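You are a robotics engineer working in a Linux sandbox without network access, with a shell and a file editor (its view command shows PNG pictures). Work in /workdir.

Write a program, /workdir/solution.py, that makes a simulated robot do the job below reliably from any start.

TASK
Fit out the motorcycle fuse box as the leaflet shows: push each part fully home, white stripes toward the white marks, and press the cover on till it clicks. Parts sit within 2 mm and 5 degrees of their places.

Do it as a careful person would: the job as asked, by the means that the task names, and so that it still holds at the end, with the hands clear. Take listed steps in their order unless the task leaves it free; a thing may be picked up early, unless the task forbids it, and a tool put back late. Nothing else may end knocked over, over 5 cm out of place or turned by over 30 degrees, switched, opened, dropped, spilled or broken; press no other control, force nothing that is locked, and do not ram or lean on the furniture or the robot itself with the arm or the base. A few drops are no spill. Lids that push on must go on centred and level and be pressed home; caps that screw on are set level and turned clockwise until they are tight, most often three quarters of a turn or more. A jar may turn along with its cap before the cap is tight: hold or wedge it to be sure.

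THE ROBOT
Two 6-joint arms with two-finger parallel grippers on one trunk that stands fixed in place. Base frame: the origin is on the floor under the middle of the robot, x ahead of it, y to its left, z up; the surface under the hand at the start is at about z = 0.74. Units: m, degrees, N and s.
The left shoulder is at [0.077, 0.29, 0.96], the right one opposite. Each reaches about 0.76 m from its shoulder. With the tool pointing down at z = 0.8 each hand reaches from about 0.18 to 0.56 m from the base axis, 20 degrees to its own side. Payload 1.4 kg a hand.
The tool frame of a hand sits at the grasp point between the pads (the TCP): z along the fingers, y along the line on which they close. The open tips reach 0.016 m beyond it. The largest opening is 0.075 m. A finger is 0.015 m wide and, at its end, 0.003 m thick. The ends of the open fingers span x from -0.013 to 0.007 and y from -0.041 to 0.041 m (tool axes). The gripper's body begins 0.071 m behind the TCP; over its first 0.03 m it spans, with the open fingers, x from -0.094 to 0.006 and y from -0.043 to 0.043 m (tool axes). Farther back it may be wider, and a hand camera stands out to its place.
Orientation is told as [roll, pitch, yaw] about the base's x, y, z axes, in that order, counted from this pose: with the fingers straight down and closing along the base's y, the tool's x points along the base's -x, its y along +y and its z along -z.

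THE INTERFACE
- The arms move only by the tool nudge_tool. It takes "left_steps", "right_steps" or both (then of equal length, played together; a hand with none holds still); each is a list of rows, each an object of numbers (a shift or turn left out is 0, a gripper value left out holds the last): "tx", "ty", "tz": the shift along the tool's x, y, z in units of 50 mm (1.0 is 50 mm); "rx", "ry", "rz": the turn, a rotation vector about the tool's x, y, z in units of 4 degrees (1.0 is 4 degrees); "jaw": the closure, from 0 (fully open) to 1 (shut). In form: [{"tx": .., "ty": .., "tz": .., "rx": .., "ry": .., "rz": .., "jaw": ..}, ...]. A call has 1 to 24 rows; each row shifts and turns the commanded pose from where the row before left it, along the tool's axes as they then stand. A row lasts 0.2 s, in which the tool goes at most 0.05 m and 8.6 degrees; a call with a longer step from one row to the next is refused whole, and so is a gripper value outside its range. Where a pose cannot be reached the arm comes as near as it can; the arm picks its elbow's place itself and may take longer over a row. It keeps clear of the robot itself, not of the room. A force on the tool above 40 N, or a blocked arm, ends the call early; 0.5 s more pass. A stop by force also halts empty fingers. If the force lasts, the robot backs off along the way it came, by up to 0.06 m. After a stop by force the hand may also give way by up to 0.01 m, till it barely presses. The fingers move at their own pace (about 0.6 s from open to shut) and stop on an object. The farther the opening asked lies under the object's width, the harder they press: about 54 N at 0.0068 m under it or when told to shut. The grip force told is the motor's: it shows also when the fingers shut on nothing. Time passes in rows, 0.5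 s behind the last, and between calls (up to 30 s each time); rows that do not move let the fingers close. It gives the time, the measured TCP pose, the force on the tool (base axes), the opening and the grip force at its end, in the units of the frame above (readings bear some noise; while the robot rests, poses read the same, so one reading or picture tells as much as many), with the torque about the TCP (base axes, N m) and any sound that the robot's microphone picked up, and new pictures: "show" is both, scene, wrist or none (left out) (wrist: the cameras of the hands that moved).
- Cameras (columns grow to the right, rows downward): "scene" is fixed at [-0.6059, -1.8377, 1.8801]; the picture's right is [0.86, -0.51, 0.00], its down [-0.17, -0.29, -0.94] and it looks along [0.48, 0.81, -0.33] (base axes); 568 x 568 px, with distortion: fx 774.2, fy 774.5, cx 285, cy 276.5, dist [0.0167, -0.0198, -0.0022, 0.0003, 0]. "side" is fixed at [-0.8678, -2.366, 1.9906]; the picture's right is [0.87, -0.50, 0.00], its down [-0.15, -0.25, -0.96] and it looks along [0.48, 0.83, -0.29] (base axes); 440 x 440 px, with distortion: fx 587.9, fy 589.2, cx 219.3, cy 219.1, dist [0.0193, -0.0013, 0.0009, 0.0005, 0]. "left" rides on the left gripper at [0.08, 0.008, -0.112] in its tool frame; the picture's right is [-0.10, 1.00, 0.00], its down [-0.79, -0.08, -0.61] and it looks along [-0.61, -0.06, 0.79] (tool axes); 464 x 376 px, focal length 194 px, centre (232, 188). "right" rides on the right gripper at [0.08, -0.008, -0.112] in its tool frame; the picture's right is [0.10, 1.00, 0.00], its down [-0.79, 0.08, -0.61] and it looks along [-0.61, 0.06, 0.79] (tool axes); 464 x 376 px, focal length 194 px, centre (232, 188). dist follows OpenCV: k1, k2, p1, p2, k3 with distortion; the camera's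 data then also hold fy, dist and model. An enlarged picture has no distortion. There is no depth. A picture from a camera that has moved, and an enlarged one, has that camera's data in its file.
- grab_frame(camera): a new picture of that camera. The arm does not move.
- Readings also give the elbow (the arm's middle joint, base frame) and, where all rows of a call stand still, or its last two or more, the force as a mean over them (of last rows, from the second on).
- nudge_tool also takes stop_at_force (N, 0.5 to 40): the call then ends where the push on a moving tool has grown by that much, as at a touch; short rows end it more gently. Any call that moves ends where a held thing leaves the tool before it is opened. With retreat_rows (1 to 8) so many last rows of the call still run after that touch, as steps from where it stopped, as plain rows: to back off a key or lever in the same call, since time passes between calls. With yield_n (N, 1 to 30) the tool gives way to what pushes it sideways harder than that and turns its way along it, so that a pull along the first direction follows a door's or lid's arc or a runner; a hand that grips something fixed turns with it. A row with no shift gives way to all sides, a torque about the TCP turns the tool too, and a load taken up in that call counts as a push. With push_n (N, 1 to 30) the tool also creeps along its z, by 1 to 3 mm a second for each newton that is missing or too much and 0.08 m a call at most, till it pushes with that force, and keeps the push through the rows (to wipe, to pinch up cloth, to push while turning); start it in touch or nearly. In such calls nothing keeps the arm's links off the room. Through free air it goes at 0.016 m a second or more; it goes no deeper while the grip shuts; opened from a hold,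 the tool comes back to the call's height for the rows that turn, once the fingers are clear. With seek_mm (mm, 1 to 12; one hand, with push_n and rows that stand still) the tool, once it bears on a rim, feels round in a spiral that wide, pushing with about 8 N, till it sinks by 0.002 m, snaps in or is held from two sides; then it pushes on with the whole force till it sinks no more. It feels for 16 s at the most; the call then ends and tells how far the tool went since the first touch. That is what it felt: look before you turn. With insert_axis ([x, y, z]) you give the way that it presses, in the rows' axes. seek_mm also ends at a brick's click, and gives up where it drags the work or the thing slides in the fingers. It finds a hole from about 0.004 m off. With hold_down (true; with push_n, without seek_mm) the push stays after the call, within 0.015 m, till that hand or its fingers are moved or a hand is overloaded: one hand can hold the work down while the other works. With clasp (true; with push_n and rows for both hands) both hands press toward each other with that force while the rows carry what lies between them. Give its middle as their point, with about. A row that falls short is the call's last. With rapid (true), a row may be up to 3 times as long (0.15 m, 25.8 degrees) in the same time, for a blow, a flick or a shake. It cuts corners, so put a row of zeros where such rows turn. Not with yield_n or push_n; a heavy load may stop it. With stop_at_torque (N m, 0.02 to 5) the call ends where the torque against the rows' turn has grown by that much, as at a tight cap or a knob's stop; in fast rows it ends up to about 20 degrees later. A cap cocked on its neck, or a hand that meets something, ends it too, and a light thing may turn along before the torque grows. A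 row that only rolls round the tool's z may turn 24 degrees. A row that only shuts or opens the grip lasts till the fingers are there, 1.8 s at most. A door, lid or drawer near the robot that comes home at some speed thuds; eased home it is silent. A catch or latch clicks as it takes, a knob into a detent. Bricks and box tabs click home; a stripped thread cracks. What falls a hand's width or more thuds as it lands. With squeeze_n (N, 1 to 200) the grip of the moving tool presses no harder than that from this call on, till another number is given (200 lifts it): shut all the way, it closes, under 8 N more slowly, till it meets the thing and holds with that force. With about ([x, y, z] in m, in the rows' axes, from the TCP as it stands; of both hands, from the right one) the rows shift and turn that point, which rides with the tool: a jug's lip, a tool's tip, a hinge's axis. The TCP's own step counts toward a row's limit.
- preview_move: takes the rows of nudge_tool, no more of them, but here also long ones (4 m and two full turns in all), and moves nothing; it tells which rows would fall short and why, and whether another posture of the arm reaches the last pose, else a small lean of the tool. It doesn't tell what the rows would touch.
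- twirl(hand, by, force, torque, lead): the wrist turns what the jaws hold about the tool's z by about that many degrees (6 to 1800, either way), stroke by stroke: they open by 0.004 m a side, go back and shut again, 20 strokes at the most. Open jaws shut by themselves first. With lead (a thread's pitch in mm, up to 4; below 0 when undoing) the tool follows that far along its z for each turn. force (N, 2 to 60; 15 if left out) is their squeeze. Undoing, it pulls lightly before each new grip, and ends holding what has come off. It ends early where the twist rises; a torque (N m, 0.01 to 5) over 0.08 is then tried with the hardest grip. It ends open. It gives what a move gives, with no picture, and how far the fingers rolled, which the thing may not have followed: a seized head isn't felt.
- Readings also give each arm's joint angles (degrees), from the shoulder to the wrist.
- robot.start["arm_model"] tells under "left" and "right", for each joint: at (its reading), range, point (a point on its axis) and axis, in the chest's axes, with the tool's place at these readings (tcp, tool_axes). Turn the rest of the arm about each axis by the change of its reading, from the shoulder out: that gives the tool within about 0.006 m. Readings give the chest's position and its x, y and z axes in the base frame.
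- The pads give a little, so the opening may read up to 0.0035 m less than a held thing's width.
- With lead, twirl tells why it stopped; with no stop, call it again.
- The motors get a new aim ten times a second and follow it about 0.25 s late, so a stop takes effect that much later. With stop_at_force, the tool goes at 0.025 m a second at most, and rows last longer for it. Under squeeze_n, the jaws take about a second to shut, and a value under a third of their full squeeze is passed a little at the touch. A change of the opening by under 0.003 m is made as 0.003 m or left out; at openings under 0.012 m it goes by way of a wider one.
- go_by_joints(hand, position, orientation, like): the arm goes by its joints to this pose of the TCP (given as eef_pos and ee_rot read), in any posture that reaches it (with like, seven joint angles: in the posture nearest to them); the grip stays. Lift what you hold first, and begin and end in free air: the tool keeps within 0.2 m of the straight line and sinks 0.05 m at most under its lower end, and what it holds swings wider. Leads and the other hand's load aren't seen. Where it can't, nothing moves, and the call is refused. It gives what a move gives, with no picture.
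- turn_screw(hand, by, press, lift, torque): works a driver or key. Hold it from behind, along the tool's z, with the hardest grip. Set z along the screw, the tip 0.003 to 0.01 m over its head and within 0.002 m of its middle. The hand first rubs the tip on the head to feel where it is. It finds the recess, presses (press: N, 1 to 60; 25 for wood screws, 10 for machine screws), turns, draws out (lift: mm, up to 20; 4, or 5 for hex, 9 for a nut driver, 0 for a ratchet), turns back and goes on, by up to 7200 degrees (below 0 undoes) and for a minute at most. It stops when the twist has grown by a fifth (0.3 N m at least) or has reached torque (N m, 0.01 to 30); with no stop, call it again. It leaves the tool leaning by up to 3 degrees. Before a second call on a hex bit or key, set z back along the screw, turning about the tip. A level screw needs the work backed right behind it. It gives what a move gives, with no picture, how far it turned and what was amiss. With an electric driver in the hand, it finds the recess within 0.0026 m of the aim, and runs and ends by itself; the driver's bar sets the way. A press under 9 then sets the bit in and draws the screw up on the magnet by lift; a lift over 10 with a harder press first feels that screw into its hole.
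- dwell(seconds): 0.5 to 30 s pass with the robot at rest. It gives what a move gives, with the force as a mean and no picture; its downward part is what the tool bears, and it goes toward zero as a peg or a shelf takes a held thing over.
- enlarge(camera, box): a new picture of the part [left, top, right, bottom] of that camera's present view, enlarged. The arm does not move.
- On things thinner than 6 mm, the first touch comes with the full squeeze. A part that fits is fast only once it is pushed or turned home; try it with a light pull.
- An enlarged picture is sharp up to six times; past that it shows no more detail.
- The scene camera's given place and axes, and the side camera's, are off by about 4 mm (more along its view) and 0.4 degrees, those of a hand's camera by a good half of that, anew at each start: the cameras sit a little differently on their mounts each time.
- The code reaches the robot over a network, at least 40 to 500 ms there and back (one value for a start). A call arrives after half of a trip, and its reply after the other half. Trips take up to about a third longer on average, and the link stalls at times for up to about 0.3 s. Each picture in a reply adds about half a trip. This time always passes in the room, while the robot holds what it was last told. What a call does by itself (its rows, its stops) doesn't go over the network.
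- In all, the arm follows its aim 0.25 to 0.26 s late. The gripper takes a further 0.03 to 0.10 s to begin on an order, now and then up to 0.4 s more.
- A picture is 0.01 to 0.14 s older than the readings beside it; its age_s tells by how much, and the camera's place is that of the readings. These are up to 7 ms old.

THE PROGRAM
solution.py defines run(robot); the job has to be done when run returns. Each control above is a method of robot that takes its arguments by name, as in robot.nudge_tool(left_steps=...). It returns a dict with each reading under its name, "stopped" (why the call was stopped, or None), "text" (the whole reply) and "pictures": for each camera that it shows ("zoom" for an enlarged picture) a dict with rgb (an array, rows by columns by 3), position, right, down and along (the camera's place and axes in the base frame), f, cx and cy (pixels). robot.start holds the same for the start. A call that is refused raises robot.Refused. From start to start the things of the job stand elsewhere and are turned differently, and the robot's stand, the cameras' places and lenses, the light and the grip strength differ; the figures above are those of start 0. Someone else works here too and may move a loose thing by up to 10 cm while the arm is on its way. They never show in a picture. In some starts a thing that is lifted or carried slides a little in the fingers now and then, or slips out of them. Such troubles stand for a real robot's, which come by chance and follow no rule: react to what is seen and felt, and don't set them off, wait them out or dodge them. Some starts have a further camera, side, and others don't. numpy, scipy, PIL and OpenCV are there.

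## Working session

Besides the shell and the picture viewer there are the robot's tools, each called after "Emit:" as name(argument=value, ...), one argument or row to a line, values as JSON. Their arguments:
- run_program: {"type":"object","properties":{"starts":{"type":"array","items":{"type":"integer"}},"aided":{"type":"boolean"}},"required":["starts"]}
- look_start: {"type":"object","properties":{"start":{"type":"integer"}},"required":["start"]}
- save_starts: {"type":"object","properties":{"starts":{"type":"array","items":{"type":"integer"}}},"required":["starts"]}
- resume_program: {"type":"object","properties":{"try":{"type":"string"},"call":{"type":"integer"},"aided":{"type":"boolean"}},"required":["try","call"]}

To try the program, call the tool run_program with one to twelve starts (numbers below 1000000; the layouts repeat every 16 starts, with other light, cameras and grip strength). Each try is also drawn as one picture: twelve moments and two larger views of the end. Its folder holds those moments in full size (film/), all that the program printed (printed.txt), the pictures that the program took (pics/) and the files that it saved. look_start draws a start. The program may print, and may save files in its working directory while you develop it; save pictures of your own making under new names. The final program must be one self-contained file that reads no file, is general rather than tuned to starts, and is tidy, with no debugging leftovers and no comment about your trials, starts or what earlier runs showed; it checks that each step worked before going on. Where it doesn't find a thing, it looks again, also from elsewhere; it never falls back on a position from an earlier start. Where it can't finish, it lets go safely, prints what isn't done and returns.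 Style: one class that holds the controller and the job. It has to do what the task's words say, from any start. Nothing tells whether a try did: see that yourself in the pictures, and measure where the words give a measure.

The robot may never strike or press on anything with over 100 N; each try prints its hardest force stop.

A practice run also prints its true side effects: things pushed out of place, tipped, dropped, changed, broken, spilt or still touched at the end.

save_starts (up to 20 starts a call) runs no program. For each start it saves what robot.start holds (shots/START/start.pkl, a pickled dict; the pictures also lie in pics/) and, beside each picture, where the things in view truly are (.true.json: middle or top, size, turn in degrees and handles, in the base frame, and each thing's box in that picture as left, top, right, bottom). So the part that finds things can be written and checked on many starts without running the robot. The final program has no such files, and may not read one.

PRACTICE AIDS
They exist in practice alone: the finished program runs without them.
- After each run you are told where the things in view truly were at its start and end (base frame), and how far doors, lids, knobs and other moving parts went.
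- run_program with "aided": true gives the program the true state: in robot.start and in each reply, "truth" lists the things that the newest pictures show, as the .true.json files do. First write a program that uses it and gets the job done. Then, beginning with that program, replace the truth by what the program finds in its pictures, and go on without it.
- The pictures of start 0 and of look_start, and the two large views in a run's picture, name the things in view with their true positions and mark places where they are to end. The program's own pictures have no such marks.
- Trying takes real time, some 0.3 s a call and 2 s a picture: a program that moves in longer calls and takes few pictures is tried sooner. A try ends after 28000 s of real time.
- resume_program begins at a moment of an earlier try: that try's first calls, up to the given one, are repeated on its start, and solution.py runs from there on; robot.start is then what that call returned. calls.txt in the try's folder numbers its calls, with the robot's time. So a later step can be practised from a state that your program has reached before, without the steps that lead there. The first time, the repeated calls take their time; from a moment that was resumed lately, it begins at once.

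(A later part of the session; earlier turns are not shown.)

```bash
cd /workdir && cat src/k_steps.py
```

```text
    # ------------------------------------------------------------ handling parts

    def close_on(self, hand, part, hold, place):
        """Shuts the fingers on a part at this pose, which squares it up between them."""
        self.grip(hand, 0, squeeze_n=20 if hold.askew else SQUEEZE.get(part.kind, 200))
        width = self.opening(hand)
        if not (0.4 * hold.width if hold.askew else hold.width - 4.5 * MM) < width < hold.width + 2.5 * MM:
            self.grip(hand, hold.width + 8 * MM)
            raise Trouble("the fingers missed the part")
        miss = twist_to(hold.pose, inverse(place) @ self.tool(hand))
        closing = hold.pose[:3, 1]
        miss = np.r_[miss[:3] - closing * (miss[:3] @ closing), closing * (miss[3:] @ closing)]
        hand.load, hand.grasp = part, inverse(nudged(hold.pose, miss))
        hand.width = width if hold.askew else hold.width

    def let_go(self, hand, opening):
        if hand.load:
            hand.load.pose, hand.load = self.place_of(hand.load), None
        self.grip(hand, opening)

    def lift(self, hand, height=RISE):
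        self.line(hand, shifted(self.tool(hand), height * EZ))

    def lower(self, hand, height):
        """Takes the tool straight down to about this height, unless it comes to bear on something first."""
        for _ in range(3):
            drop = self.tool(hand)[2, 3] - height
            if (drop < 0.8 * MM or self.force(hand)[2] > 9
                    or self.line(hand, shifted(self.tool(hand), -drop * EZ), 0.002, stop_at_force=16)):
                return

    def come_down_on(self, part, pick):
        """Brings open fingers round a part on the table, by eye."""
        hand, hold = pick.hand, pick.hold
        self.park(self.other(hand))
        self.travel(hand, shifted(part.pose @ hold.pose, RISE * EZ), pick.opening)
        part.pose = self.track(hand, part, part.pose, belief((3, 3, 1.5), (1.5, 1.5, 6)), 7 * MM)
        self.line(hand, shifted(part.pose @ hold.pose, NEAR * EZ), stop_at_force=20)
        part.pose = self.track(hand, part, part.pose, belief(1.2, (1, 1, 3)), 3 * MM)
        goal = part.pose @ hold.pose
        tips = apply(goal, self.gripper(hand).solids[0].points)[:, 2].min()
        on_table = tips < apply(part.pose, part.shape.corners)[:, 2].min() + 1.5 * MM
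        self.settle(hand, shifted(goal, 10 * MM * EZ), (1, 1, 4))
        self.lower(hand, goal[2, 3] - 2 * MM * on_table)
        if not on_table:
            self.settle(hand, goal, (1.2, 1.2, 1.8), 3)
        if self.tool(hand)[2, 3] > goal[2, 3] + 4 * MM:
            raise Trouble("the fingers came down on something")

    def pick_up(self, part, pick):
        self.come_down_on(part, pick)
        self.close_on(pick.hand, part, pick.hold, part.pose)
        self.lift(pick.hand)

    def hand_over(self, giver, way):
        part, taker, take = giver.load, self.other(giver), way.take
        self.park(taker)
        self.travel(giver, way.meeting @ inverse(giver.grasp))
        self.check_grasp(giver)
        self.travel(taker, drawn_back(self.place_of(part) @ take.pose, RISE), take.width + 0.010)
        if not self.allowed(taker, [self.links_for(taker, drawn_back(self.place_of(part) @ take.pose, -4 * MM))]):
            raise Trouble("the arms would meet")
        place = self.track(taker, part, self.place_of(part), belief(2, 2), 7 * MM)
        giver.grasp = inverse(self.tool(giver)) @ place
        self.line(taker, drawn_back(place @ take.pose, 0.018))
        place = self.track(taker, part, self.place_of(part), belief(1.2, 1.5), 3 * MM, sure=False)
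        giver.grasp = inverse(self.tool(giver)) @ place
        self.settle(taker, drawn_back(place @ take.pose, 0.014), 1.3, 4)
        self.line(taker, place @ take.pose, 0.004, stop_at_force=18)
        for _ in range(2):
            self.settle(taker, self.place_of(part) @ take.pose, 1.0, 3)
            if (inverse(self.tool(taker)) @ self.place_of(part) @ take.pose)[2, 3] > 4 * MM:
                raise Trouble("the fingers came up against something")
        self.close_on(taker, part, take, self.place_of(part))
        giver.load = None
        self.grip(giver, giver.width + 8 * MM)
        self.line(giver, drawn_back(self.tool(giver), RISE))

    def lay_down(self, hand, place, opening):
        goal = place @ inverse(hand.grasp)
        self.park(self.other(hand))
        self.travel(hand, shifted(goal, RISE * EZ))
        self.line(hand, shifted(goal, 8 * MM * EZ), stop_at_force=16)
        self.lower(hand, goal[2, 3] - MM)
        part = hand.load
        self.let_go(hand, opening)
        part.pose = place
        self.lift(hand)

    def snapped(self):
        """Whether something was heard to snap in, and not to come out again."""
        sounds = " ".join(self.heard)
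        return max(sounds.rfind("snap"), sounds.rfind("click")) > sounds.rfind("pop")

    def push(self, hand, forces):
        """Pushes down harder and harder till something snaps home or the arm stops, then eases off."""
        try:
            for force in forces:
                if not self.snapped():
                    self.bear(hand, force)
        except Trouble:
            self.command(hand, [])
        for _ in range(4):
            if self.force(hand)[2] > 6:
                self.bear(hand, max(3, self.force(hand)[2] - 18))

    def aim_over(self, hand, goal, cameras):
        """Brings the held part to a pose over the box, by eye."""
        self.line(hand, goal @ inverse(hand.grasp))
        for _ in range(5):
            self.settle(hand, goal @ inverse(hand.grasp), (0.6, 0.5, 1.5))
            miss = self.measure_over(hand, goal, cameras)
            if (np.abs(miss) < np.r_[0.9 * MM, 0.7 * MM, 3 * MM, np.full(3, 1.8 * DEG)]).all():
                return

    def enter(self, hand, seat, cameras):
        """Sets the held part into the mouth of its socket."""
        part, offset = hand.load, np.zeros(3)
        for _ in range(5):
            self.aim_over(hand, shifted(seat, offset + (part.length + 2.5 * MM) * EZ), cameras)
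            self.lower(hand, self.tool(hand)[2, 3] + seat[2, 3] + 0.5 * part.length - self.place_of(part)[2, 3])
            miss = self.measure_over(hand, seat, cameras, 3 * MM)
            aside, sunk = np.linalg.norm(miss[:2]), part.length - miss[2]
            if aside < 1.9 * MM and (sunk > 1.6 * MM if part.kind == "cover" else sunk > 0.3 * MM or aside < MM):
                return
            offset = 0.5 * (offset - np.r_[miss[:2], 0].clip(-2 * MM, 2 * MM))
            self.lift(hand, 0.01)
        raise Trouble("it does not enter its socket")

    def insert(self, hand, way):
        """Pushes the held part home and lets go. The cover, which is held lightly, may be left for a fingertip."""
        part, watcher = hand.load, self.other(hand)
        part.misses += 1
        self.park(watcher)
        self.travel(hand, shifted(way.seat, (part.length + 0.022) * EZ) @ inverse(hand.grasp))
        cameras = [hand] + [watcher] * self.watch(watcher, part, way.seat)
        self.measure_over(hand, way.seat, cameras)
        self.heard.clear()
        self.enter(hand, way.seat, cameras)
        self.push(hand, PUSHES[:3] if part.kind == "cover" else PUSHES)
        if not self.snapped():
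            height = self.measure_over(hand, way.seat, cameras, 3 * MM)[2]
            if part.kind != "cover" or height > 3.8 * MM:
                raise Trouble("it does not go down")
        part.home, part.presses = self.snapped(), 0 if self.snapped() else 3
        self.let_go(hand, way.opening)
        part.pose = way.seat
        self.lift(hand)
        self.check_seat(part, way.seat, cameras)

    def check_seat(self, part, seat, cameras):
        """Looks how a part stands in its socket. One that has snapped in, but stands a little high, gets a press."""
        place = self.place_over_box(part, cameras, 6 * MM)
        if place is None:
            return
        miss = twist_to(seat, place)
        if not part.home:
            part.pose, part.presses = place, part.presses if np.linalg.norm(miss[:2]) < 2.4 * MM else 0
        elif len(cameras) > 1 and (miss[2] > 1.5 * MM or np.linalg.norm(miss[3:5]) > 2.7 * DEG):
            part.pose, part.presses, part.home = place, 1, miss[2] < 4 * MM

    def touch_down(self, hand, part, touch):
        """Sets shut fingertips down on a part, by eye."""
        self.park(self.other(hand))
        touch = inverse(part.pose) @ touch
        self.travel(hand, shifted(part.pose @ touch, RISE * EZ), 0)
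        part.pose = self.track(hand, part, part.pose, belief(2.5, 1.5), 6 * MM)
        self.line(hand, shifted(part.pose @ touch, 0.012 * EZ), stop_at_force=20)
        part.pose = self.track(hand, part, part.pose, belief(1.2, 1), 3 * MM, sure=False)
        self.settle(hand, shifted(part.pose @ touch, 5 * MM * EZ), (1.2, 1, 2.5))
        self.lower(hand, (part.pose @ touch)[2, 3] - 3 * MM)

    def press(self, part):
        """Presses a part that stands in its socket home with a fingertip."""
        part.presses -= 1
        seat = min((self.box.pose @ seat for seat in seats_of(part)), key=lambda seat: apart(seat, part.pose)[1])
        top = np.array([0, 0, part.body[:, 2].max()])
        if part.kind == "cover":
            top[1] = (-0.05, 0.05, 0)[part.presses]
        touches = self.fingertip_poses(part, apply(part.pose, top))
        if not touches:
            raise Trouble("no fingertip gets to it")
        hand, touch = touches[0]
        self.heard.clear()
        self.touch_down(hand, part, touch)
        self.push(hand, PUSHES[:4] if part.home else PUSHES)
        part.home = part.home or self.snapped()
        if part.home:
            part.pose, part.presses = seat, 0
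        self.lift(hand)
        self.check_seat(part, seat, [hand])

    def drag(self, part, plan):
        """Slides a part that is too far away to be picked up along the table, under a fingertip."""
        self.touch_down(plan.hand, part, plan.touch)
        goal = self.tool(plan.hand)[:3, 3] + plan.shift
        for share in (1 / 3, 1 / 2, 1):
            self.bear(plan.hand, 11)
            tool = self.tool(plan.hand)
            self.line(plan.hand, shifted(tool, share * (goal - tool[:3, 3]) * (1, 1, 0)), 0.004)
        self.bear(plan.hand, 0)
        self.lift(plan.hand)
        part.pose = shifted(part.pose, plan.shift)
        self.forget(part)
```

```bash
cd /workdir && cat src/m_job.py
```

```text
    # ------------------------------------------------------------ getting out of trouble

    def withdraw(self, hand):
        """Takes a hand out of close quarters, upward or back along its fingers."""
        tool, things = self.tool(hand), self.obstacles(hand)

        def gap(place):
            load = room(hand.load.shape, place @ hand.grasp, things).min() if hand.load else 1.0
            return min(self.clearance(hand, place, things), load)

        if gap(tool) < 15 * MM:
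            ways = [RISE * unit(way) for way in (EZ, -tool[:3, 2], EZ - tool[:3, 2])]
            ways = [way for way in ways if self.spare(hand, shifted(tool, way)) > -5 * DEG] or ways
            way = max(ways, key=lambda way: sum(gap(shifted(tool, share * way)) for share in (0.15, 0.3, 0.6, 1)))
            self.line(hand, shifted(tool, way))

    def free(self, hand):
        """Takes a hand out of trouble. It lets go of what it should not hold, and of what is caught."""
        width = self.opening(hand)
        if hand.load and self.still_holds(hand):
            try:
                return self.withdraw(hand)
            except Trouble as trouble:
                if "force" not in str(trouble) and "blocked" not in str(trouble):
                    return
        if hand.load or (width > MM and self.reading[hand.name + "_finger_force"] > 5):
            self.let_go(hand, width + 8 * MM)
        self.withdraw(hand)

    def recover(self, part=None):
        """Frees the hands, and forgets what is in doubt about the part that was being worked on."""
        for hand in sorted(self.hands, key=lambda hand: hand.load is not None):
            self.shunned.append((hand, hand.links))
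            with contextlib.suppress(Trouble):
                self.command(hand, [], still=2)
                self.free(hand)
        if part and not (part.home or part.presses or self.holder_of(part)):
            self.forget(part)

    def attempt(self, tries, step, *arguments, part=None):
        """Repeats a step, recovering from each trouble, till it goes through. Tells whether it did."""
        self.shunned = []
        for _ in range(tries):
            try:
                step(*arguments)
                return True
            except (Trouble, np.linalg.LinAlgError) as trouble:
                print(f"{part.name if part else step.__name__}: {str(trouble)[:70]}")
                self.recover(part)
        return False

    def put_aside(self, hand):
        """Lays down the held part wherever that can be done: flat, or else tilted as it is."""
        if not hand.load:
            return
        part, hold = hand.load, inverse(hand.grasp)
        things = self.things(part, *self.hands) + self.furniture
        for up in sorted(resting_axes(part), key=lambda up: up @ hold[:3, 2]) + [self.place_of(part)[2, :3], EZ]:
            places, costs = self.free_places(part, up)
            places[:, 2, 3] += 2 * MM
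            costs = costs + self.strain(hand, places @ hold)
            ways = [(*self.access(hand, places[k] @ hold, hand.width, things), k) for k in np.argsort(costs)[:20]]
            cost, opening, k = min(ways, key=lambda way: way[0] + costs[way[2]], default=(np.inf, None, None))
            if np.isfinite(cost):
                self.lay_down(hand, places[k], opening)
                return self.forget(part)
        raise Trouble("there is no place to lay the part")

    def set_down(self, hand):
        """Lowers the held part straight down till it bears on something, and lets go."""
        part = hand.load
        if part:
            self.lower(hand, self.tool(hand)[2, 3] + TABLE - apply(self.place_of(part), part.shape.corners)[:, 2].min())
            self.let_go(hand, hand.width + 8 * MM)
            self.forget(part)
            self.lift(hand)

    def empty_hands(self):
        """Lays down whatever a hand still holds: on a free spot, or else just where it is."""
        for hand in self.hands:
            if hand.load and not self.attempt(4, self.put_aside, hand):
                self.attempt(3, self.set_down, hand)

    # ------------------------------------------------------------ the job

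    def learn_hand(self, hand):
        """Measures the errors of one arm and its camera."""
        self.park(self.other(hand))
        self.park(hand)
        self.find_fingers(hand)
        self.find_box(hand)
        self.calibrate(hand)
        if self.leaflet.pose is None:
            self.find_leaflet(hand)
            self.furniture.append((CLUTTER, self.box.pose))

    def find(self, part):
        """Makes sure where a loose part lies now, and what lies round it."""
        near = part.last_seen if part.pose is None else np.r_[apply(part.pose, part.middle)[:2], TABLE]
        self.survey(self.box.pose[:3, 3] - 0.15 * EX if near is None else near, part)
        if part.pose is None:
            raise Trouble("it was not found")
        part.seat_holds = {}

    def plan_move(self, part, found):
        firsts = self.first_picks(part, part.pose, found)
        if not firsts or firsts[0].cost > 2:
            firsts += self.first_picks(part, part.pose, self.table_holds(part, askew=True))
        return self.best_move(part, firsts, found)

    def move(self, part, plan):
        """Takes a part to a better place on the table: by this plan, or under a fingertip if its hold is poor."""
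        poor = not plan or (part.kind in KEYED and plan.pick.cost > 2.5 + 0.4 * part.moves)
        slide = poor and self.best_drag(part)
        if not (plan or slide):
            raise Trouble("it is out of reach")
        part.moves += 1
        if slide:
            return self.drag(part, slide)
        hand = plan.pick.hand
        self.pick_up(part, plan.pick)
        if not plan.pick.hold.askew:
            self.check_grasp(hand)
        if plan.place is None:
            return self.put_aside(hand)
        self.lay_down(hand, plan.place, plan.opening)
        if plan.pick.hold.askew or part.kind == "flasher":
            self.forget(part)

    def shut_in(self, part):
        """Whether a part lies where no hand gets hold of it once the box is filled."""
        if part.pose is None or part.pose[0, 3] < self.box.pose[0, 3]:
            return False
        self.furniture.append((shape([block((-52, 75), (-92, 92), (0, 76))]), self.box.pose))
        firsts = self.first_picks(part, part.pose, self.table_holds(part), 1)
        self.furniture.pop()
        return not firsts

    def bring_out(self, part):
        """Brings a part from behind the box while that is still empty."""
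        for _ in range(4):
            if self.holder_of(part):
                self.put_aside(self.holder_of(part))
            self.find(part)
            if not self.shut_in(part):
                return
            self.move(part, self.plan_move(part, self.table_holds(part)))

    def fetch(self, part):
        """Takes a loose part into a hand, or first to where it can be taken better."""
        self.find(part)
        found = self.table_holds(part)
        pick = self.best_pick(part, part.pose, found)
        plan = None if pick and pick.cost < 4 + 2 * part.moves else self.plan_move(part, found)
        if not pick or (plan and plan.cost < pick.cost):
            self.move(part, plan)
        else:
            part.handings = part.misses = 0
            self.pick_up(part, pick)

    def carry_on(self, hand):
        """Takes a held part a step further: into its socket, into the other hand, or back to the table."""
        part = hand.load
        if not self.check_grasp(hand):
            self.park(hand)
            if not self.check_grasp(hand):
                return self.put_aside(hand)
        hold = hold_at(part, inverse(hand.grasp), hand.width)
        way = self.seating(hand, part, hold)
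        if way.cost > 2 + 2 * part.handings and part.handings < 4:
            way = self.onward(hand, part, hold)
        if not np.isfinite(way.cost) or part.misses == 3:
            self.put_aside(hand)
        elif way.take:
            part.handings += 1
            self.hand_over(hand, way)
        else:
            self.insert(hand, way)

    def fit(self, part):
        """Gets a part home from wherever it is."""
        part.seat_holds = {}
        for _ in range(12):
            if self.holder_of(part):
                self.carry_on(self.holder_of(part))
            elif part.presses:
                self.press(part)
            elif part.home:
                return
            else:
                self.fetch(part)
        raise Trouble("it does not go home")

    def fit_all(self):
        """Fits the parts in the leaflet's order, tries any left over again, and puts the cover over a full set of fuses."""
        self.attempt(3, self.survey, self.box.pose[:3, 3] - 0.15 * EX)
        for part in sorted(filter(self.shut_in, self.parts), key=lambda part: part.pose[0, 3]):
            self.attempt(5, self.bring_out, part, part=part)
            self.empty_hands()
        *plugs, cover = self.parts
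        for part, tries in [(part, 10) for part in plugs] + [(part, 4) for part in plugs] + [(cover, 12)]:
            if part is not cover or all(fuse.home for fuse in plugs if fuse.kind == "fuse"):
                self.attempt(tries, self.fit, part, part=part)
            self.empty_hands()

    def do_job(self):
        if all(self.attempt(3, self.learn_hand, hand) for hand in self.hands):
            self.fit_all()
        for hand in self.hands:
            self.attempt(3, self.park, hand)
        missing = [part.name for part in self.parts if not part.home]
        print("Not done: " + ", ".join(missing) if missing else "All parts are home and the cover is on.")


def run(robot):
    FuseBoxFitter(robot).do_job()
```

```bash
cd /workdir && cat src/g_core.py src/h_move.py
```

```text
# ---------------------------------------------------------------- the controller

class Trouble(Exception):
    """A step did not work out."""


class FuseBoxFitter:
    """Fits out the fuse box. All poses are kept in one frame, which is tied to the box as it is first seen."""

    def __init__(self, robot):
        self.robot = robot
        self.reading = dict(robot.start)
        self.heard = []
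        self.shunned = []
        self.glances = []
        self.hands = [self.new_hand(name, side) for name, side in SIDES.items()]
        self.box = Record(shape=box_shape(), pose=None)
        self.parts = [new_part(*line) for line in LEAFLET]
        self.holders = [new_part(kind, kind, "slate") for kind in ("relay holder", "fuse holder")]
        self.leaflet = Record(shape=leaflet_shape(), pose=None)
        self.furniture = [TRUNK, BENCH]

    def new_hand(self, name, side):
        aim = read_pose(self.reading, name)
        joints = arm_joints(side, aim)
        mount = inverse(aim) @ camera_pose(self.reading["pictures"][name])
        return Record(name=name, side=side, aim=aim, motors=joints, links=joints, wound=np.zeros(6),
                      errors=np.zeros(18),
                      base=pose(), zeros=np.zeros(6), tip=pose(), sightings=[],
                      mount=mount, eye=mount, table=None, load=None, grasp=None, width=0.0)

    def other(self, hand):
        return self.hands[hand is self.hands[0]]

    # ------------------------------------------------------------ where the hands truly are

    def note(self, hand, read):
        """Follows the motors by a pose that was read, and the links through their play."""
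        motors = arm_joints(hand.side, read)
        if np.isfinite(motors).all():
            hand.motors, hand.links = motors, np.clip(hand.links, motors - PLAY, motors + PLAY)

    def call(self, control, **arguments):
        """Calls a control of the robot, and takes in the sounds and readings of its reply."""
        try:
            reply = getattr(self.robot, control)(**arguments)
        except self.robot.Refused as refusal:
            raise Trouble(str(refusal)) from refusal
        self.heard += [line for line in reply["text"].splitlines() if line.startswith("heard")]
        if "left_eef_pos" in reply:
            self.reading = reply
            for hand in self.hands:
                self.note(hand, read_pose(reply, hand.name))
        return reply

    def tool(self, hand, links=None):
        """The true pose of a hand's tool, now or at these joint angles."""
        return hand.base @ arm_pose(hand.side, (hand.links if links is None else links) + hand.zeros) @ hand.tip

    def links_for(self, hand, poses):
        return arm_joints(hand.side, inverse(hand.base) @ poses @ inverse(hand.tip)) - hand.zeros

    def spare(self, hand, poses):
        """How far the joints stay from their limits at these poses; negative out of reach."""
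        links = self.links_for(hand, poses)
        return np.nan_to_num(np.minimum(links - LIMITS[0], LIMITS[1] - links).min(axis=-1), nan=-1.0)

    def opening(self, hand):
        return self.reading[hand.name + "_grip_width"]

    def force(self, hand):
        return np.array(self.reading.get(hand.name + "_mean force", self.reading[hand.name + "_contact_force"]))

    def learn_arm(self, hand, seen):
        """Fits the arm's joint and base errors to all its sightings of the box, this one included."""
        tool = self.tool(hand)
        lever = np.eye(6)
        lever[:3, 3:] = np.cross(np.eye(3), tool[:3, 3] - seen.pose[:3, 3]).T
        spread = lever @ np.linalg.inv(seen.info) @ lever.T + np.linalg.inv(belief(0.5, 0.12))
        hand.sightings.append((hand.links, self.box.pose @ inverse(seen.pose) @ tool, np.linalg.inv(spread)))
        prior, origin = np.diag(ARM_DOUBTS ** -2.0), pose(None, shoulder(hand.side))
        for step in range(4):
            normal, pull = prior.copy(), -prior @ hand.errors
            for links, true, weight in hand.sightings[:12] + hand.sightings[12:][-40:]:
                tool, points, axes = arm_chain(hand.side, links + hand.zeros)
                axes = np.vstack([np.eye(3), axes])
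                points = np.vstack([[shoulder(hand.side)] * 3, points])
                slopes = np.c_[np.eye(6, 3), np.c_[np.cross(axes, tool[:3, 3] - points), axes].T,
                               np.kron(np.eye(2), tool[:3, :3])]
                miss = twist_to(hand.base @ tool @ hand.tip, true)
                weight = weight / (1 + (step > 1) * miss @ weight @ miss / 30)
                normal += slopes.T @ weight @ slopes
                pull += slopes.T @ weight @ miss
            hand.errors = hand.errors + np.linalg.solve(normal, pull)
            hand.base = nudged(origin, hand.errors[:6]) @ inverse(origin)
            hand.zeros, hand.tip = hand.errors[6:12], nudged(pose(), hand.errors[12:])

    # ------------------------------------------------------------ moving

    def command(self, hand, aims, jaw=None, still=3, **options):
        """Plays commanded poses of a hand, then some still rows. Tells whether a touch ended them."""
        moving, aims = bool(aims), aims + (aims[-1:] or [hand.aim]) * still
        for first in range(0, len(aims), 24):
            path = [hand.aim] + aims[first:first + 24]
            rows = [rows_between(a, b) for a, b in zip(path, path[1:])]
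            if jaw is not None:
                rows[0]["jaw"] = jaw
            reply = self.call("nudge_tool", **{hand.name + "_steps": rows}, **options)
            hand.aim = path[-1]
            for change in np.nan_to_num(np.diff(arm_joints(hand.side, np.array(path)), axis=0)):
                hand.wound = np.clip(hand.wound + change, -SLACK, SLACK)
            if reply["stopped"] or "out of reach" in reply["text"]:
                hand.aim = read_pose(reply, hand.name)
                if "as was asked" in (reply["stopped"] or ""):
                    return True
                hand.wound = np.zeros(6)
                if moving or reply["stopped"]:
                    raise Trouble(reply["stopped"] or "the arm fell short")
        return False

    def mend_aim(self, hand, doubt=0.0):
        """A stop leaves the commanded pose uncertain. In free air it lies just beyond the motors, within this doubt."""
        aim = arm_pose(hand.side, hand.motors + hand.wound)
        distance, angle = apart(hand.aim, aim)
        if distance + 0.3 * angle > doubt:
            hand.aim = aim

    def aimed_joints(self, hand):
        joints = arm_joints(hand.side, hand.aim)
        return joints if np.isfinite(joints).all() else hand.motors

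    def aims_along(self, hand, path, step=0.04):
        """Commanded poses that take the links along a path of joint angles, with friction and play taken up."""
        joints, wound = [self.aimed_joints(hand)], hand.wound
        for change in np.diff([hand.links, *path], axis=0):
            change = change + (np.sign(change) * SLACK - wound) * np.minimum(np.abs(change) / (0.3 * DEG), 0.8)
            wound = np.clip(wound + change, -SLACK, SLACK)
            joints.append(np.clip(joints[-1] + change, *STOPS))
        aims = []
        for start, end in zip(joints, joints[1:]):
            ends = [arm_pose(hand.side, start + share * (end - start)) for share in np.linspace(0, 1, 5)]
            distance, angle = 4 * np.max([apart(a, b) for a, b in zip(ends, ends[1:])], axis=0)
            count = int(max(distance / step, angle / (8 * DEG), np.abs(end - start).max() / (10 * DEG))) + 1
            aims += [arm_pose(hand.side, start + (end - start) * (k + 1) / count) for k in range(count)]
        return aims

    def allowed(self, hand, path):
        """Whether the robot would follow a path of joint angles without stopping short of itself."""
        aims = [hand.aim] + self.aims_along(hand, path)
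        aims = [aims[k] for k in np.unique(np.linspace(0, len(aims) - 1, 25).round().astype(int))]
        try:
            reply = self.robot.preview_move(**{hand.name + "_steps": list(map(rows_between, aims, aims[1:]))})
        except self.robot.Refused:
            return True
        return "fall short" not in reply["text"]

    def line(self, hand, goal, step=0.01, **options):
        """Moves the tool straight to a pose."""
        start = self.tool(hand)
        twist = twist_to(start, goal)
        count = int(max(np.linalg.norm(twist[:3]) / step, np.linalg.norm(twist[3:]) / (5 * DEG))) + 1
        poses = np.array([nudged(start, twist * (k + 1) / count) for k in range(count)])
        if self.spare(hand, poses[-1]) < -6 * DEG or not np.isfinite(self.links_for(hand, poses)).all():
            raise Trouble("out of reach")
        return self.command(hand, self.aims_along(hand, self.links_for(hand, poses)), **options)

    def slopes(self, hand):
        """How the tool's place moves with each joint."""
        tool, points, axes = arm_chain(hand.side, hand.links + hand.zeros)
        return np.cross(axes, tool[:3, 3] - points).T

    def settle(self, hand, goal, within=1.0, tries=5):
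        """Corrects the tool's place till the motors tell that it is within these mm, along the base's axes."""
        weights, shares = 1 / (np.ones(3) * within), np.array([1, 0.5, 0, 1, 0, 0])
        weights = weights / weights.max()
        for _ in range(tries):
            miss = twist_to(self.tool(hand), goal)
            if (np.abs(miss[:3]) <= np.array(within) * MM).all() and np.linalg.norm(miss[3:]) < 1.3 * DEG:
                return
            if self.force(hand)[2] > 12:
                return
            if np.linalg.norm(miss[3:]) > 1.3 * DEG or np.linalg.norm(miss[:3]) > 4 * MM:
                self.line(hand, goal)
                continue
            slopes = self.slopes(hand) * weights[:, None] * shares
            change = 0.9 * shares * np.linalg.solve(slopes.T @ slopes + 0.002 * np.eye(6), slopes.T @ (miss[:3] * weights))
            self.command(hand, self.aims_along(hand, [hand.links + change]))

    def bear(self, hand, force):
        """Makes a tool that stands on something push straight down with about this force."""
        change = GIVE * (((self.force(hand) - force * EZ) * (0.6, 0.6, 1)) @ self.slopes(hand))
        joints, count = self.aimed_joints(hand), 3 + int(np.abs(change).max() / (3 * DEG))
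        self.command(hand, [arm_pose(hand.side, np.clip(joints + change * (k + 1) / count, *STOPS))
                            for k in range(count)])

    def grip(self, hand, opening, **options):
        self.command(hand, [], jaw_for(opening), still=2, **options)

    # ------------------------------------------------------------ looking

    def gripper(self, hand, opening=None):
        return hand_shape(hand.side, round(2000 * (self.opening(hand) if opening is None else opening)) / 2)

    def holder_of(self, part):
        return next((hand for hand in self.hands if hand.load is part), None)

    def place_of(self, part):
        hand = self.holder_of(part)
        return self.tool(hand) @ hand.grasp if hand else part.pose

    def things(self, *without):
        """Shapes and poses of the box, the parts and the hands, without these."""
        things = [(thing.shape, self.place_of(thing)) for thing in [self.box, self.leaflet] + self.holders + self.parts
                  if not any(thing is other for other in without)]
        things += [(self.gripper(hand), self.tool(hand)) for hand in self.hands
                   if not any(hand is other for other in without)]
        return [(body, place) for body, place in things if place is not None]

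    def look(self, hand, points=None, width=None):
        """A view of the hand's camera; with one point or several, enlarged to show this width in metres round each."""
        whole = self.robot.start["pictures"][hand.name]
        size = np.array(whole["rgb"].shape[1::-1], float)
        corner, span = np.zeros(2), size
        if points is not None:
            local = apply(inverse(self.tool(hand) @ hand.eye), np.atleast_2d(points))
            depths = np.maximum(local[:, 2:], 0.03)
            pixels = local[:, :2] / depths * whole["f"] + (whole["cx"], whole["cy"])
            halves = width / 2 * whole["f"] * np.linalg.norm(local, axis=1)[:, None] / depths ** 2 * size / size[0]
            low, high = (pixels - halves).min(axis=0), (pixels + halves).max(axis=0)
            span = size * np.clip(((high - low) / size).max(), 1 / 6, 1)
            corner = np.clip((low + high - span) / 2, 0, size - span)
        picture = self.call("enlarge", camera=hand.name, box=[*map(float, corner), *map(float, corner + span)])
        picture = picture["pictures"]["zoom"]
        self.note(hand, camera_pose(picture) @ inverse(hand.mount))
        return Record(rgb=picture["rgb"].astype(np.float32), f=picture["f"], read=camera_pose(picture),
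                      centre=np.array([picture["cx"], picture["cy"]]), camera=self.tool(hand) @ hand.eye,
                      table=hand.table, blockers=[], cache={},
                      hands=[(self.gripper(own), self.tool(own)) for own in self.hands])

    def find_fingers(self, hand):
        """Learns where the camera truly sits on the hand, from the open fingertips."""
        view = self.look(hand, self.tool(hand)[:3, 3], 0.12)
        hand.mount = inverse(read_pose(self.reading, hand.name)) @ view.read
        view.camera, fingers, prior = hand.mount, self.gripper(hand), belief(4, 0.25)
        found = [slide_search(fingers, pose(None, hand.mount[:3, 2] * depth * MM), view, 36, 2)
                 for depth in range(-12, 13, 3)]
        fit = max((fit_edges(fingers, place, [view], prior, pose(), (5, 3, 2, 2), 4)
                   for _, place in sorted(found, key=lambda f: -f[0])[:3]), key=lambda f: f.support)
        if fit.support > 0.55:
            hand.eye = inverse(fit.pose) @ hand.mount
        return fit.support > 0.55

    def sight_box(self, hand, view, doubt=0.0):
        """Fits the box in a view, searching this far in metres first, and learns from it. Gives the fit or None."""
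        view.blockers = self.things(self.box)
        starts = [self.box.pose]
        if doubt:
            reach = doubt * view.f / np.linalg.norm(self.box.pose[:3, 3] - view.camera[:3, 3])
            found = [slide_search(self.box.shape, nudged(self.box.pose, np.r_[view.camera[:3, 2] * depth, 0, 0, yaw]),
                                  view, reach, 3)
                     for depth in np.array([-0.5, 0, 0.5]) * doubt for yaw in np.array([-2, 0, 2]) * doubt]
            starts = [place for _, place in sorted(found, key=lambda f: -f[0])[:3]]
        prior = belief(2 + 500 * doubt, 0.5 + 200 * doubt)
        fit = max((fit_edges(self.box.shape, start, [view], prior, reaches=(8, 6, 4, 3, 2, 2)) for start in starts),
                  key=lambda f: f.support)
        if fit.support < 0.62 or fit.count < 60:
            return None
        self.learn_arm(hand, fit)
        return fit

    # ------------------------------------------------------------ keeping clear

    def obstacles(self, hand, *without):
        """What a hand and its load must keep clear of."""
        return self.things(hand, hand.load, *without) + self.furniture

    def clearance(self, hand, place, things, opening=None):
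        return (room(self.gripper(hand, opening), place, things) - HAND_MARGINS).min()

    def forearm(self, hand, links):
        """Points along an arm from its elbow to its wrist."""
        points = apply(hand.base, arm_chain(hand.side, links + hand.zeros)[1])
        return np.vstack([np.linspace(points[2], points[3], 6), points[4]])

    def arms_apart(self, hand, links, other_links):
        """How far the two arms' links are from each other and from the opposite hand."""
        arms, least = (self.forearm(hand, links), self.forearm(self.other(hand), other_links)), 1.0
        for own, tool in zip(arms, (self.tool(self.other(hand), other_links), self.tool(hand, links))):
            balls = apply(tool, np.array([(0, 0, -30), (-44, 0, -70), (-44, 0, -140), (80, 0, -120)]) * MM)
            least = min(least, np.linalg.norm(own[:, None] - balls, axis=2).min() - 0.09)
        return min(least, np.linalg.norm(arms[0][:, None] - arms[1], axis=2).min() - 0.09)

    def path_clearance(self, hand, path, things, opening, enough):
        least = 1.0
        for start, end in zip(path, path[1:]):
            for links in np.linspace(start, end, 2 + int(np.abs(end - start) @ [36, 36, 30, 20, 16, 10])):
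                tool = self.tool(hand, links)
                least = min(least, self.clearance(hand, tool, things, opening),
                            self.arms_apart(hand, links, self.other(hand).links))
                if hand.load:
                    least = min(least, room(hand.load.shape, tool @ hand.grasp, things).min())
                if least < enough:
                    return least
        return least

    def route(self, hand, goal, opening):
        """Joint angles on a way through free air to these, over the things on the table; or None."""
        self.mend_aim(hand, 12 * MM)
        start, widest = hand.links, max(self.opening(hand), opening or 0)
        things = self.obstacles(hand) + [LOW_AIR]
        ends = min(self.path_clearance(hand, [links, links], things, widest, -1) for links in (start, goal))

        def raised(links, height):
            lifted = shifted(self.tool(hand, links), height * EZ)
            if self.spare(hand, lifted) > 2 * DEG:
                return self.links_for(hand, lifted)
            return links - np.array([0, 1.7, 0, 0, 0, 0]) * height

        routes = [[start, goal]]
        for height in (0.04, 0.09, 0.15):
            first, last = raised(start, height), raised(goal, height)
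            routes += [[start, raised((start + goal) / 2, height), goal], [start, first, last, goal]]
        for height in (0.04, 0.12):
            first, last = raised(start, height), raised(goal, height)
            drawn_in = [np.r_[links[0], PARKED[1:4], links[4:]] for links in (start, goal)]
            routes += [[start, first, np.r_[first[:4], last[4:]], last, goal],
                       [start, first, np.r_[last[:4], first[4:]], last, goal], [start, first, *drawn_in, last, goal]]
        for need in (min(15 * MM, ends - 2 * MM), min(6 * MM, ends - 4 * MM)):
            for route in routes:
                if self.path_clearance(hand, route, things, widest, need) >= need and self.allowed(hand, route[1:]):
                    return route[1:]
        return None

    def follow(self, hand, route, opening):
        self.command(hand, self.aims_along(hand, route), None if opening is None else jaw_for(opening))
        self.mend_aim(hand)

    def travel(self, hand, goal, opening=None):
        """Takes a hand through free air to a pose or to joint angles."""
        goal = goal if goal.ndim == 1 else self.links_for(hand, goal)
        if not np.isfinite(goal).all():
            raise Trouble("out of reach")
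        route = self.route(hand, goal, opening)
        if not route:
            self.shunned += [(hand, goal)] * 2
            raise Trouble("there is no free way")
        self.follow(hand, route, opening)

    def parked(self, hand):
        """Draws a hand back if its way is free. Tells whether it is back."""
        goal = PARKED * [hand.side, 1, 1, 1, 1, 1]
        if np.abs(hand.links - goal).max() < 3 * DEG:
            return True
        route = self.route(hand, goal, None)
        if route:
            self.follow(hand, route, None)
        return bool(route)

    def park(self, hand):
        """Draws a hand back, after the other one if that is in its way."""
        if not (self.parked(hand) or (self.parked(self.other(hand)) and self.parked(hand))):
            raise Trouble("there is no free way back")

    def viewpoints(self, hand, point, distances):
        """Reachable tool poses from which the camera sees a point beyond the fingertips."""
        poses = []
        aside = inverse(hand.eye @ pose(turn(24 * DEG * EX)))
        for steep, bearing, roll in itertools.product((10, 25, 40, 52, 64), range(0, 360, 20), range(0, 360, 30)):
            rotation = turn(bearing * DEG * EZ) @ turn((180 - steep) * DEG * EY) @ turn(roll * DEG * EZ)
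            poses += [pose(rotation, point - distance * rotation[:, 2]) @ aside for distance in distances]
        poses = np.array(poses)
        return poses[self.spare(hand, poses) > 8 * DEG]

    def go_to_first(self, hand, poses, opening=None):
        """Travels to the first of these poses that is free and has a free way. Tells whether there was one."""
        things, barred = self.obstacles(hand) + [LOW_AIR], []
        for place in poses:
            links = self.links_for(hand, place)
            if (all(np.abs(links - other).max() > 20 * DEG for other in barred)
                    and self.path_clearance(hand, [links, links], things, opening, 0) > 15 * MM):
                route = self.route(hand, links, opening)
                if route:
                    self.follow(hand, route, opening)
                    return True
                barred.append(links)
                if len(barred) == 4:
                    break
        return False

    # ------------------------------------------------------------ finding the box

    def find_box(self, hand):
        """Finds the box in a wide view, and learns what colour the table has for this camera."""
        for pitch, y, turns in ((25, 0.05, (0,)), (25, 0.2, range(-30, 31, 6)), (10, -0.1, range(-30, 31, 6))):
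            self.travel(hand, pose(turn(-pitch * DEG * EY) @ FINGERS_DOWN, (0.36, y * hand.side, 1.0)))
            view = self.look(hand)
            view.blockers = view.hands
            near = np.array(list(itertools.product(np.arange(0.3, 0.46, 0.01), np.arange(-0.3, 0.3, 0.01), [TABLE])))
            pixels = project(view, near)[0]
            hand.table = np.median(sample(view.rgb, pixels[None, inside(view, pixels)])[0], axis=0)
            places = [pose(turn(angle * DEG * EZ), (x, y, TABLE)) for angle in turns
                      for x in np.arange(0.46, 0.7, 0.04) for y in np.arange(-0.32, 0.33, 0.04)]
            found = sorted((slide_search(self.box.shape, place, view, 14, 1) for place in places), key=lambda f: -f[0])
            fit = max((fit_edges(self.box.shape, place, [view], belief(20, 4), reaches=(4, 3, 2, 2), spacing=3)
                       for _, place in found[:8]), key=evidence)
            if fit.support > 0.55 and fit.count > 100:
                if self.box.pose is None:
                    heading = np.arctan2(fit.pose[1, 0], fit.pose[0, 0])
                    self.box.pose = pose(turn(heading * EZ), (*fit.pose[:2, 3], TABLE))
                self.learn_arm(hand, fit)
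                return
        raise Trouble("the fuse box was not found")

    def find_leaflet(self, hand):
        """Finds the leaflet's board behind the box, to keep clear of it."""
        views = []
        for y in (0.15, 0.0, 0.3):
            self.travel(hand, pose(turn(-42 * DEG * EY) @ FINGERS_DOWN, (0.42, self.box.pose[1, 3] + y, 1.02)))
            views.append(self.look(hand))
            views[-1].blockers = self.things()
            places = [self.box.pose @ pose(turn(angle * DEG * EZ), (x, y, 0)) for angle in range(-12, 13, 4)
                      for x in np.arange(0.11, 0.28, 0.02) for y in np.arange(-0.1, 0.32, 0.03)]
            found = sorted((slide_search(self.leaflet.shape, place, views[-1], 8, 2) for place in places),
                           key=lambda f: -f[0])
            fit = max((fit_edges(self.leaflet.shape, place, views, belief((15, 15, 2), (0.5, 0.5, 3)),
                                 pose(place[:3, :3], (*place[:2, 3], TABLE))) for _, place in found[:12]), key=evidence)
            if fit.support > 0.55 and fit.count > 60:
                break
        self.leaflet.pose = fit.pose

    def calibrate(self, hand):
        """Looks at the box from postures that differ widely, to learn the arm's errors."""
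        middle, visited, seen = apply(self.box.pose, (0, 0, 0.03)), [hand.links], 0
        for _ in range(12):
            poses = self.viewpoints(hand, middle, (0.22, 0.3))
            poses = poses[poses[:, 2, 3] > TABLE + 0.13]
            novelty = np.linalg.norm(self.links_for(hand, poses)[:, None] - visited, axis=2).min(axis=1)
            if not self.go_to_first(hand, poses[np.argsort(-novelty if seen else novelty)], 0.075):
                break
            visited.append(hand.links)
            seen += bool(self.sight_box(hand, self.look(hand, middle, 0.28), 0.035 if seen < 2 else 0.012))
            if seen == 6:
                return
        if seen < 3:
            raise Trouble("the fuse box could not be measured")
```

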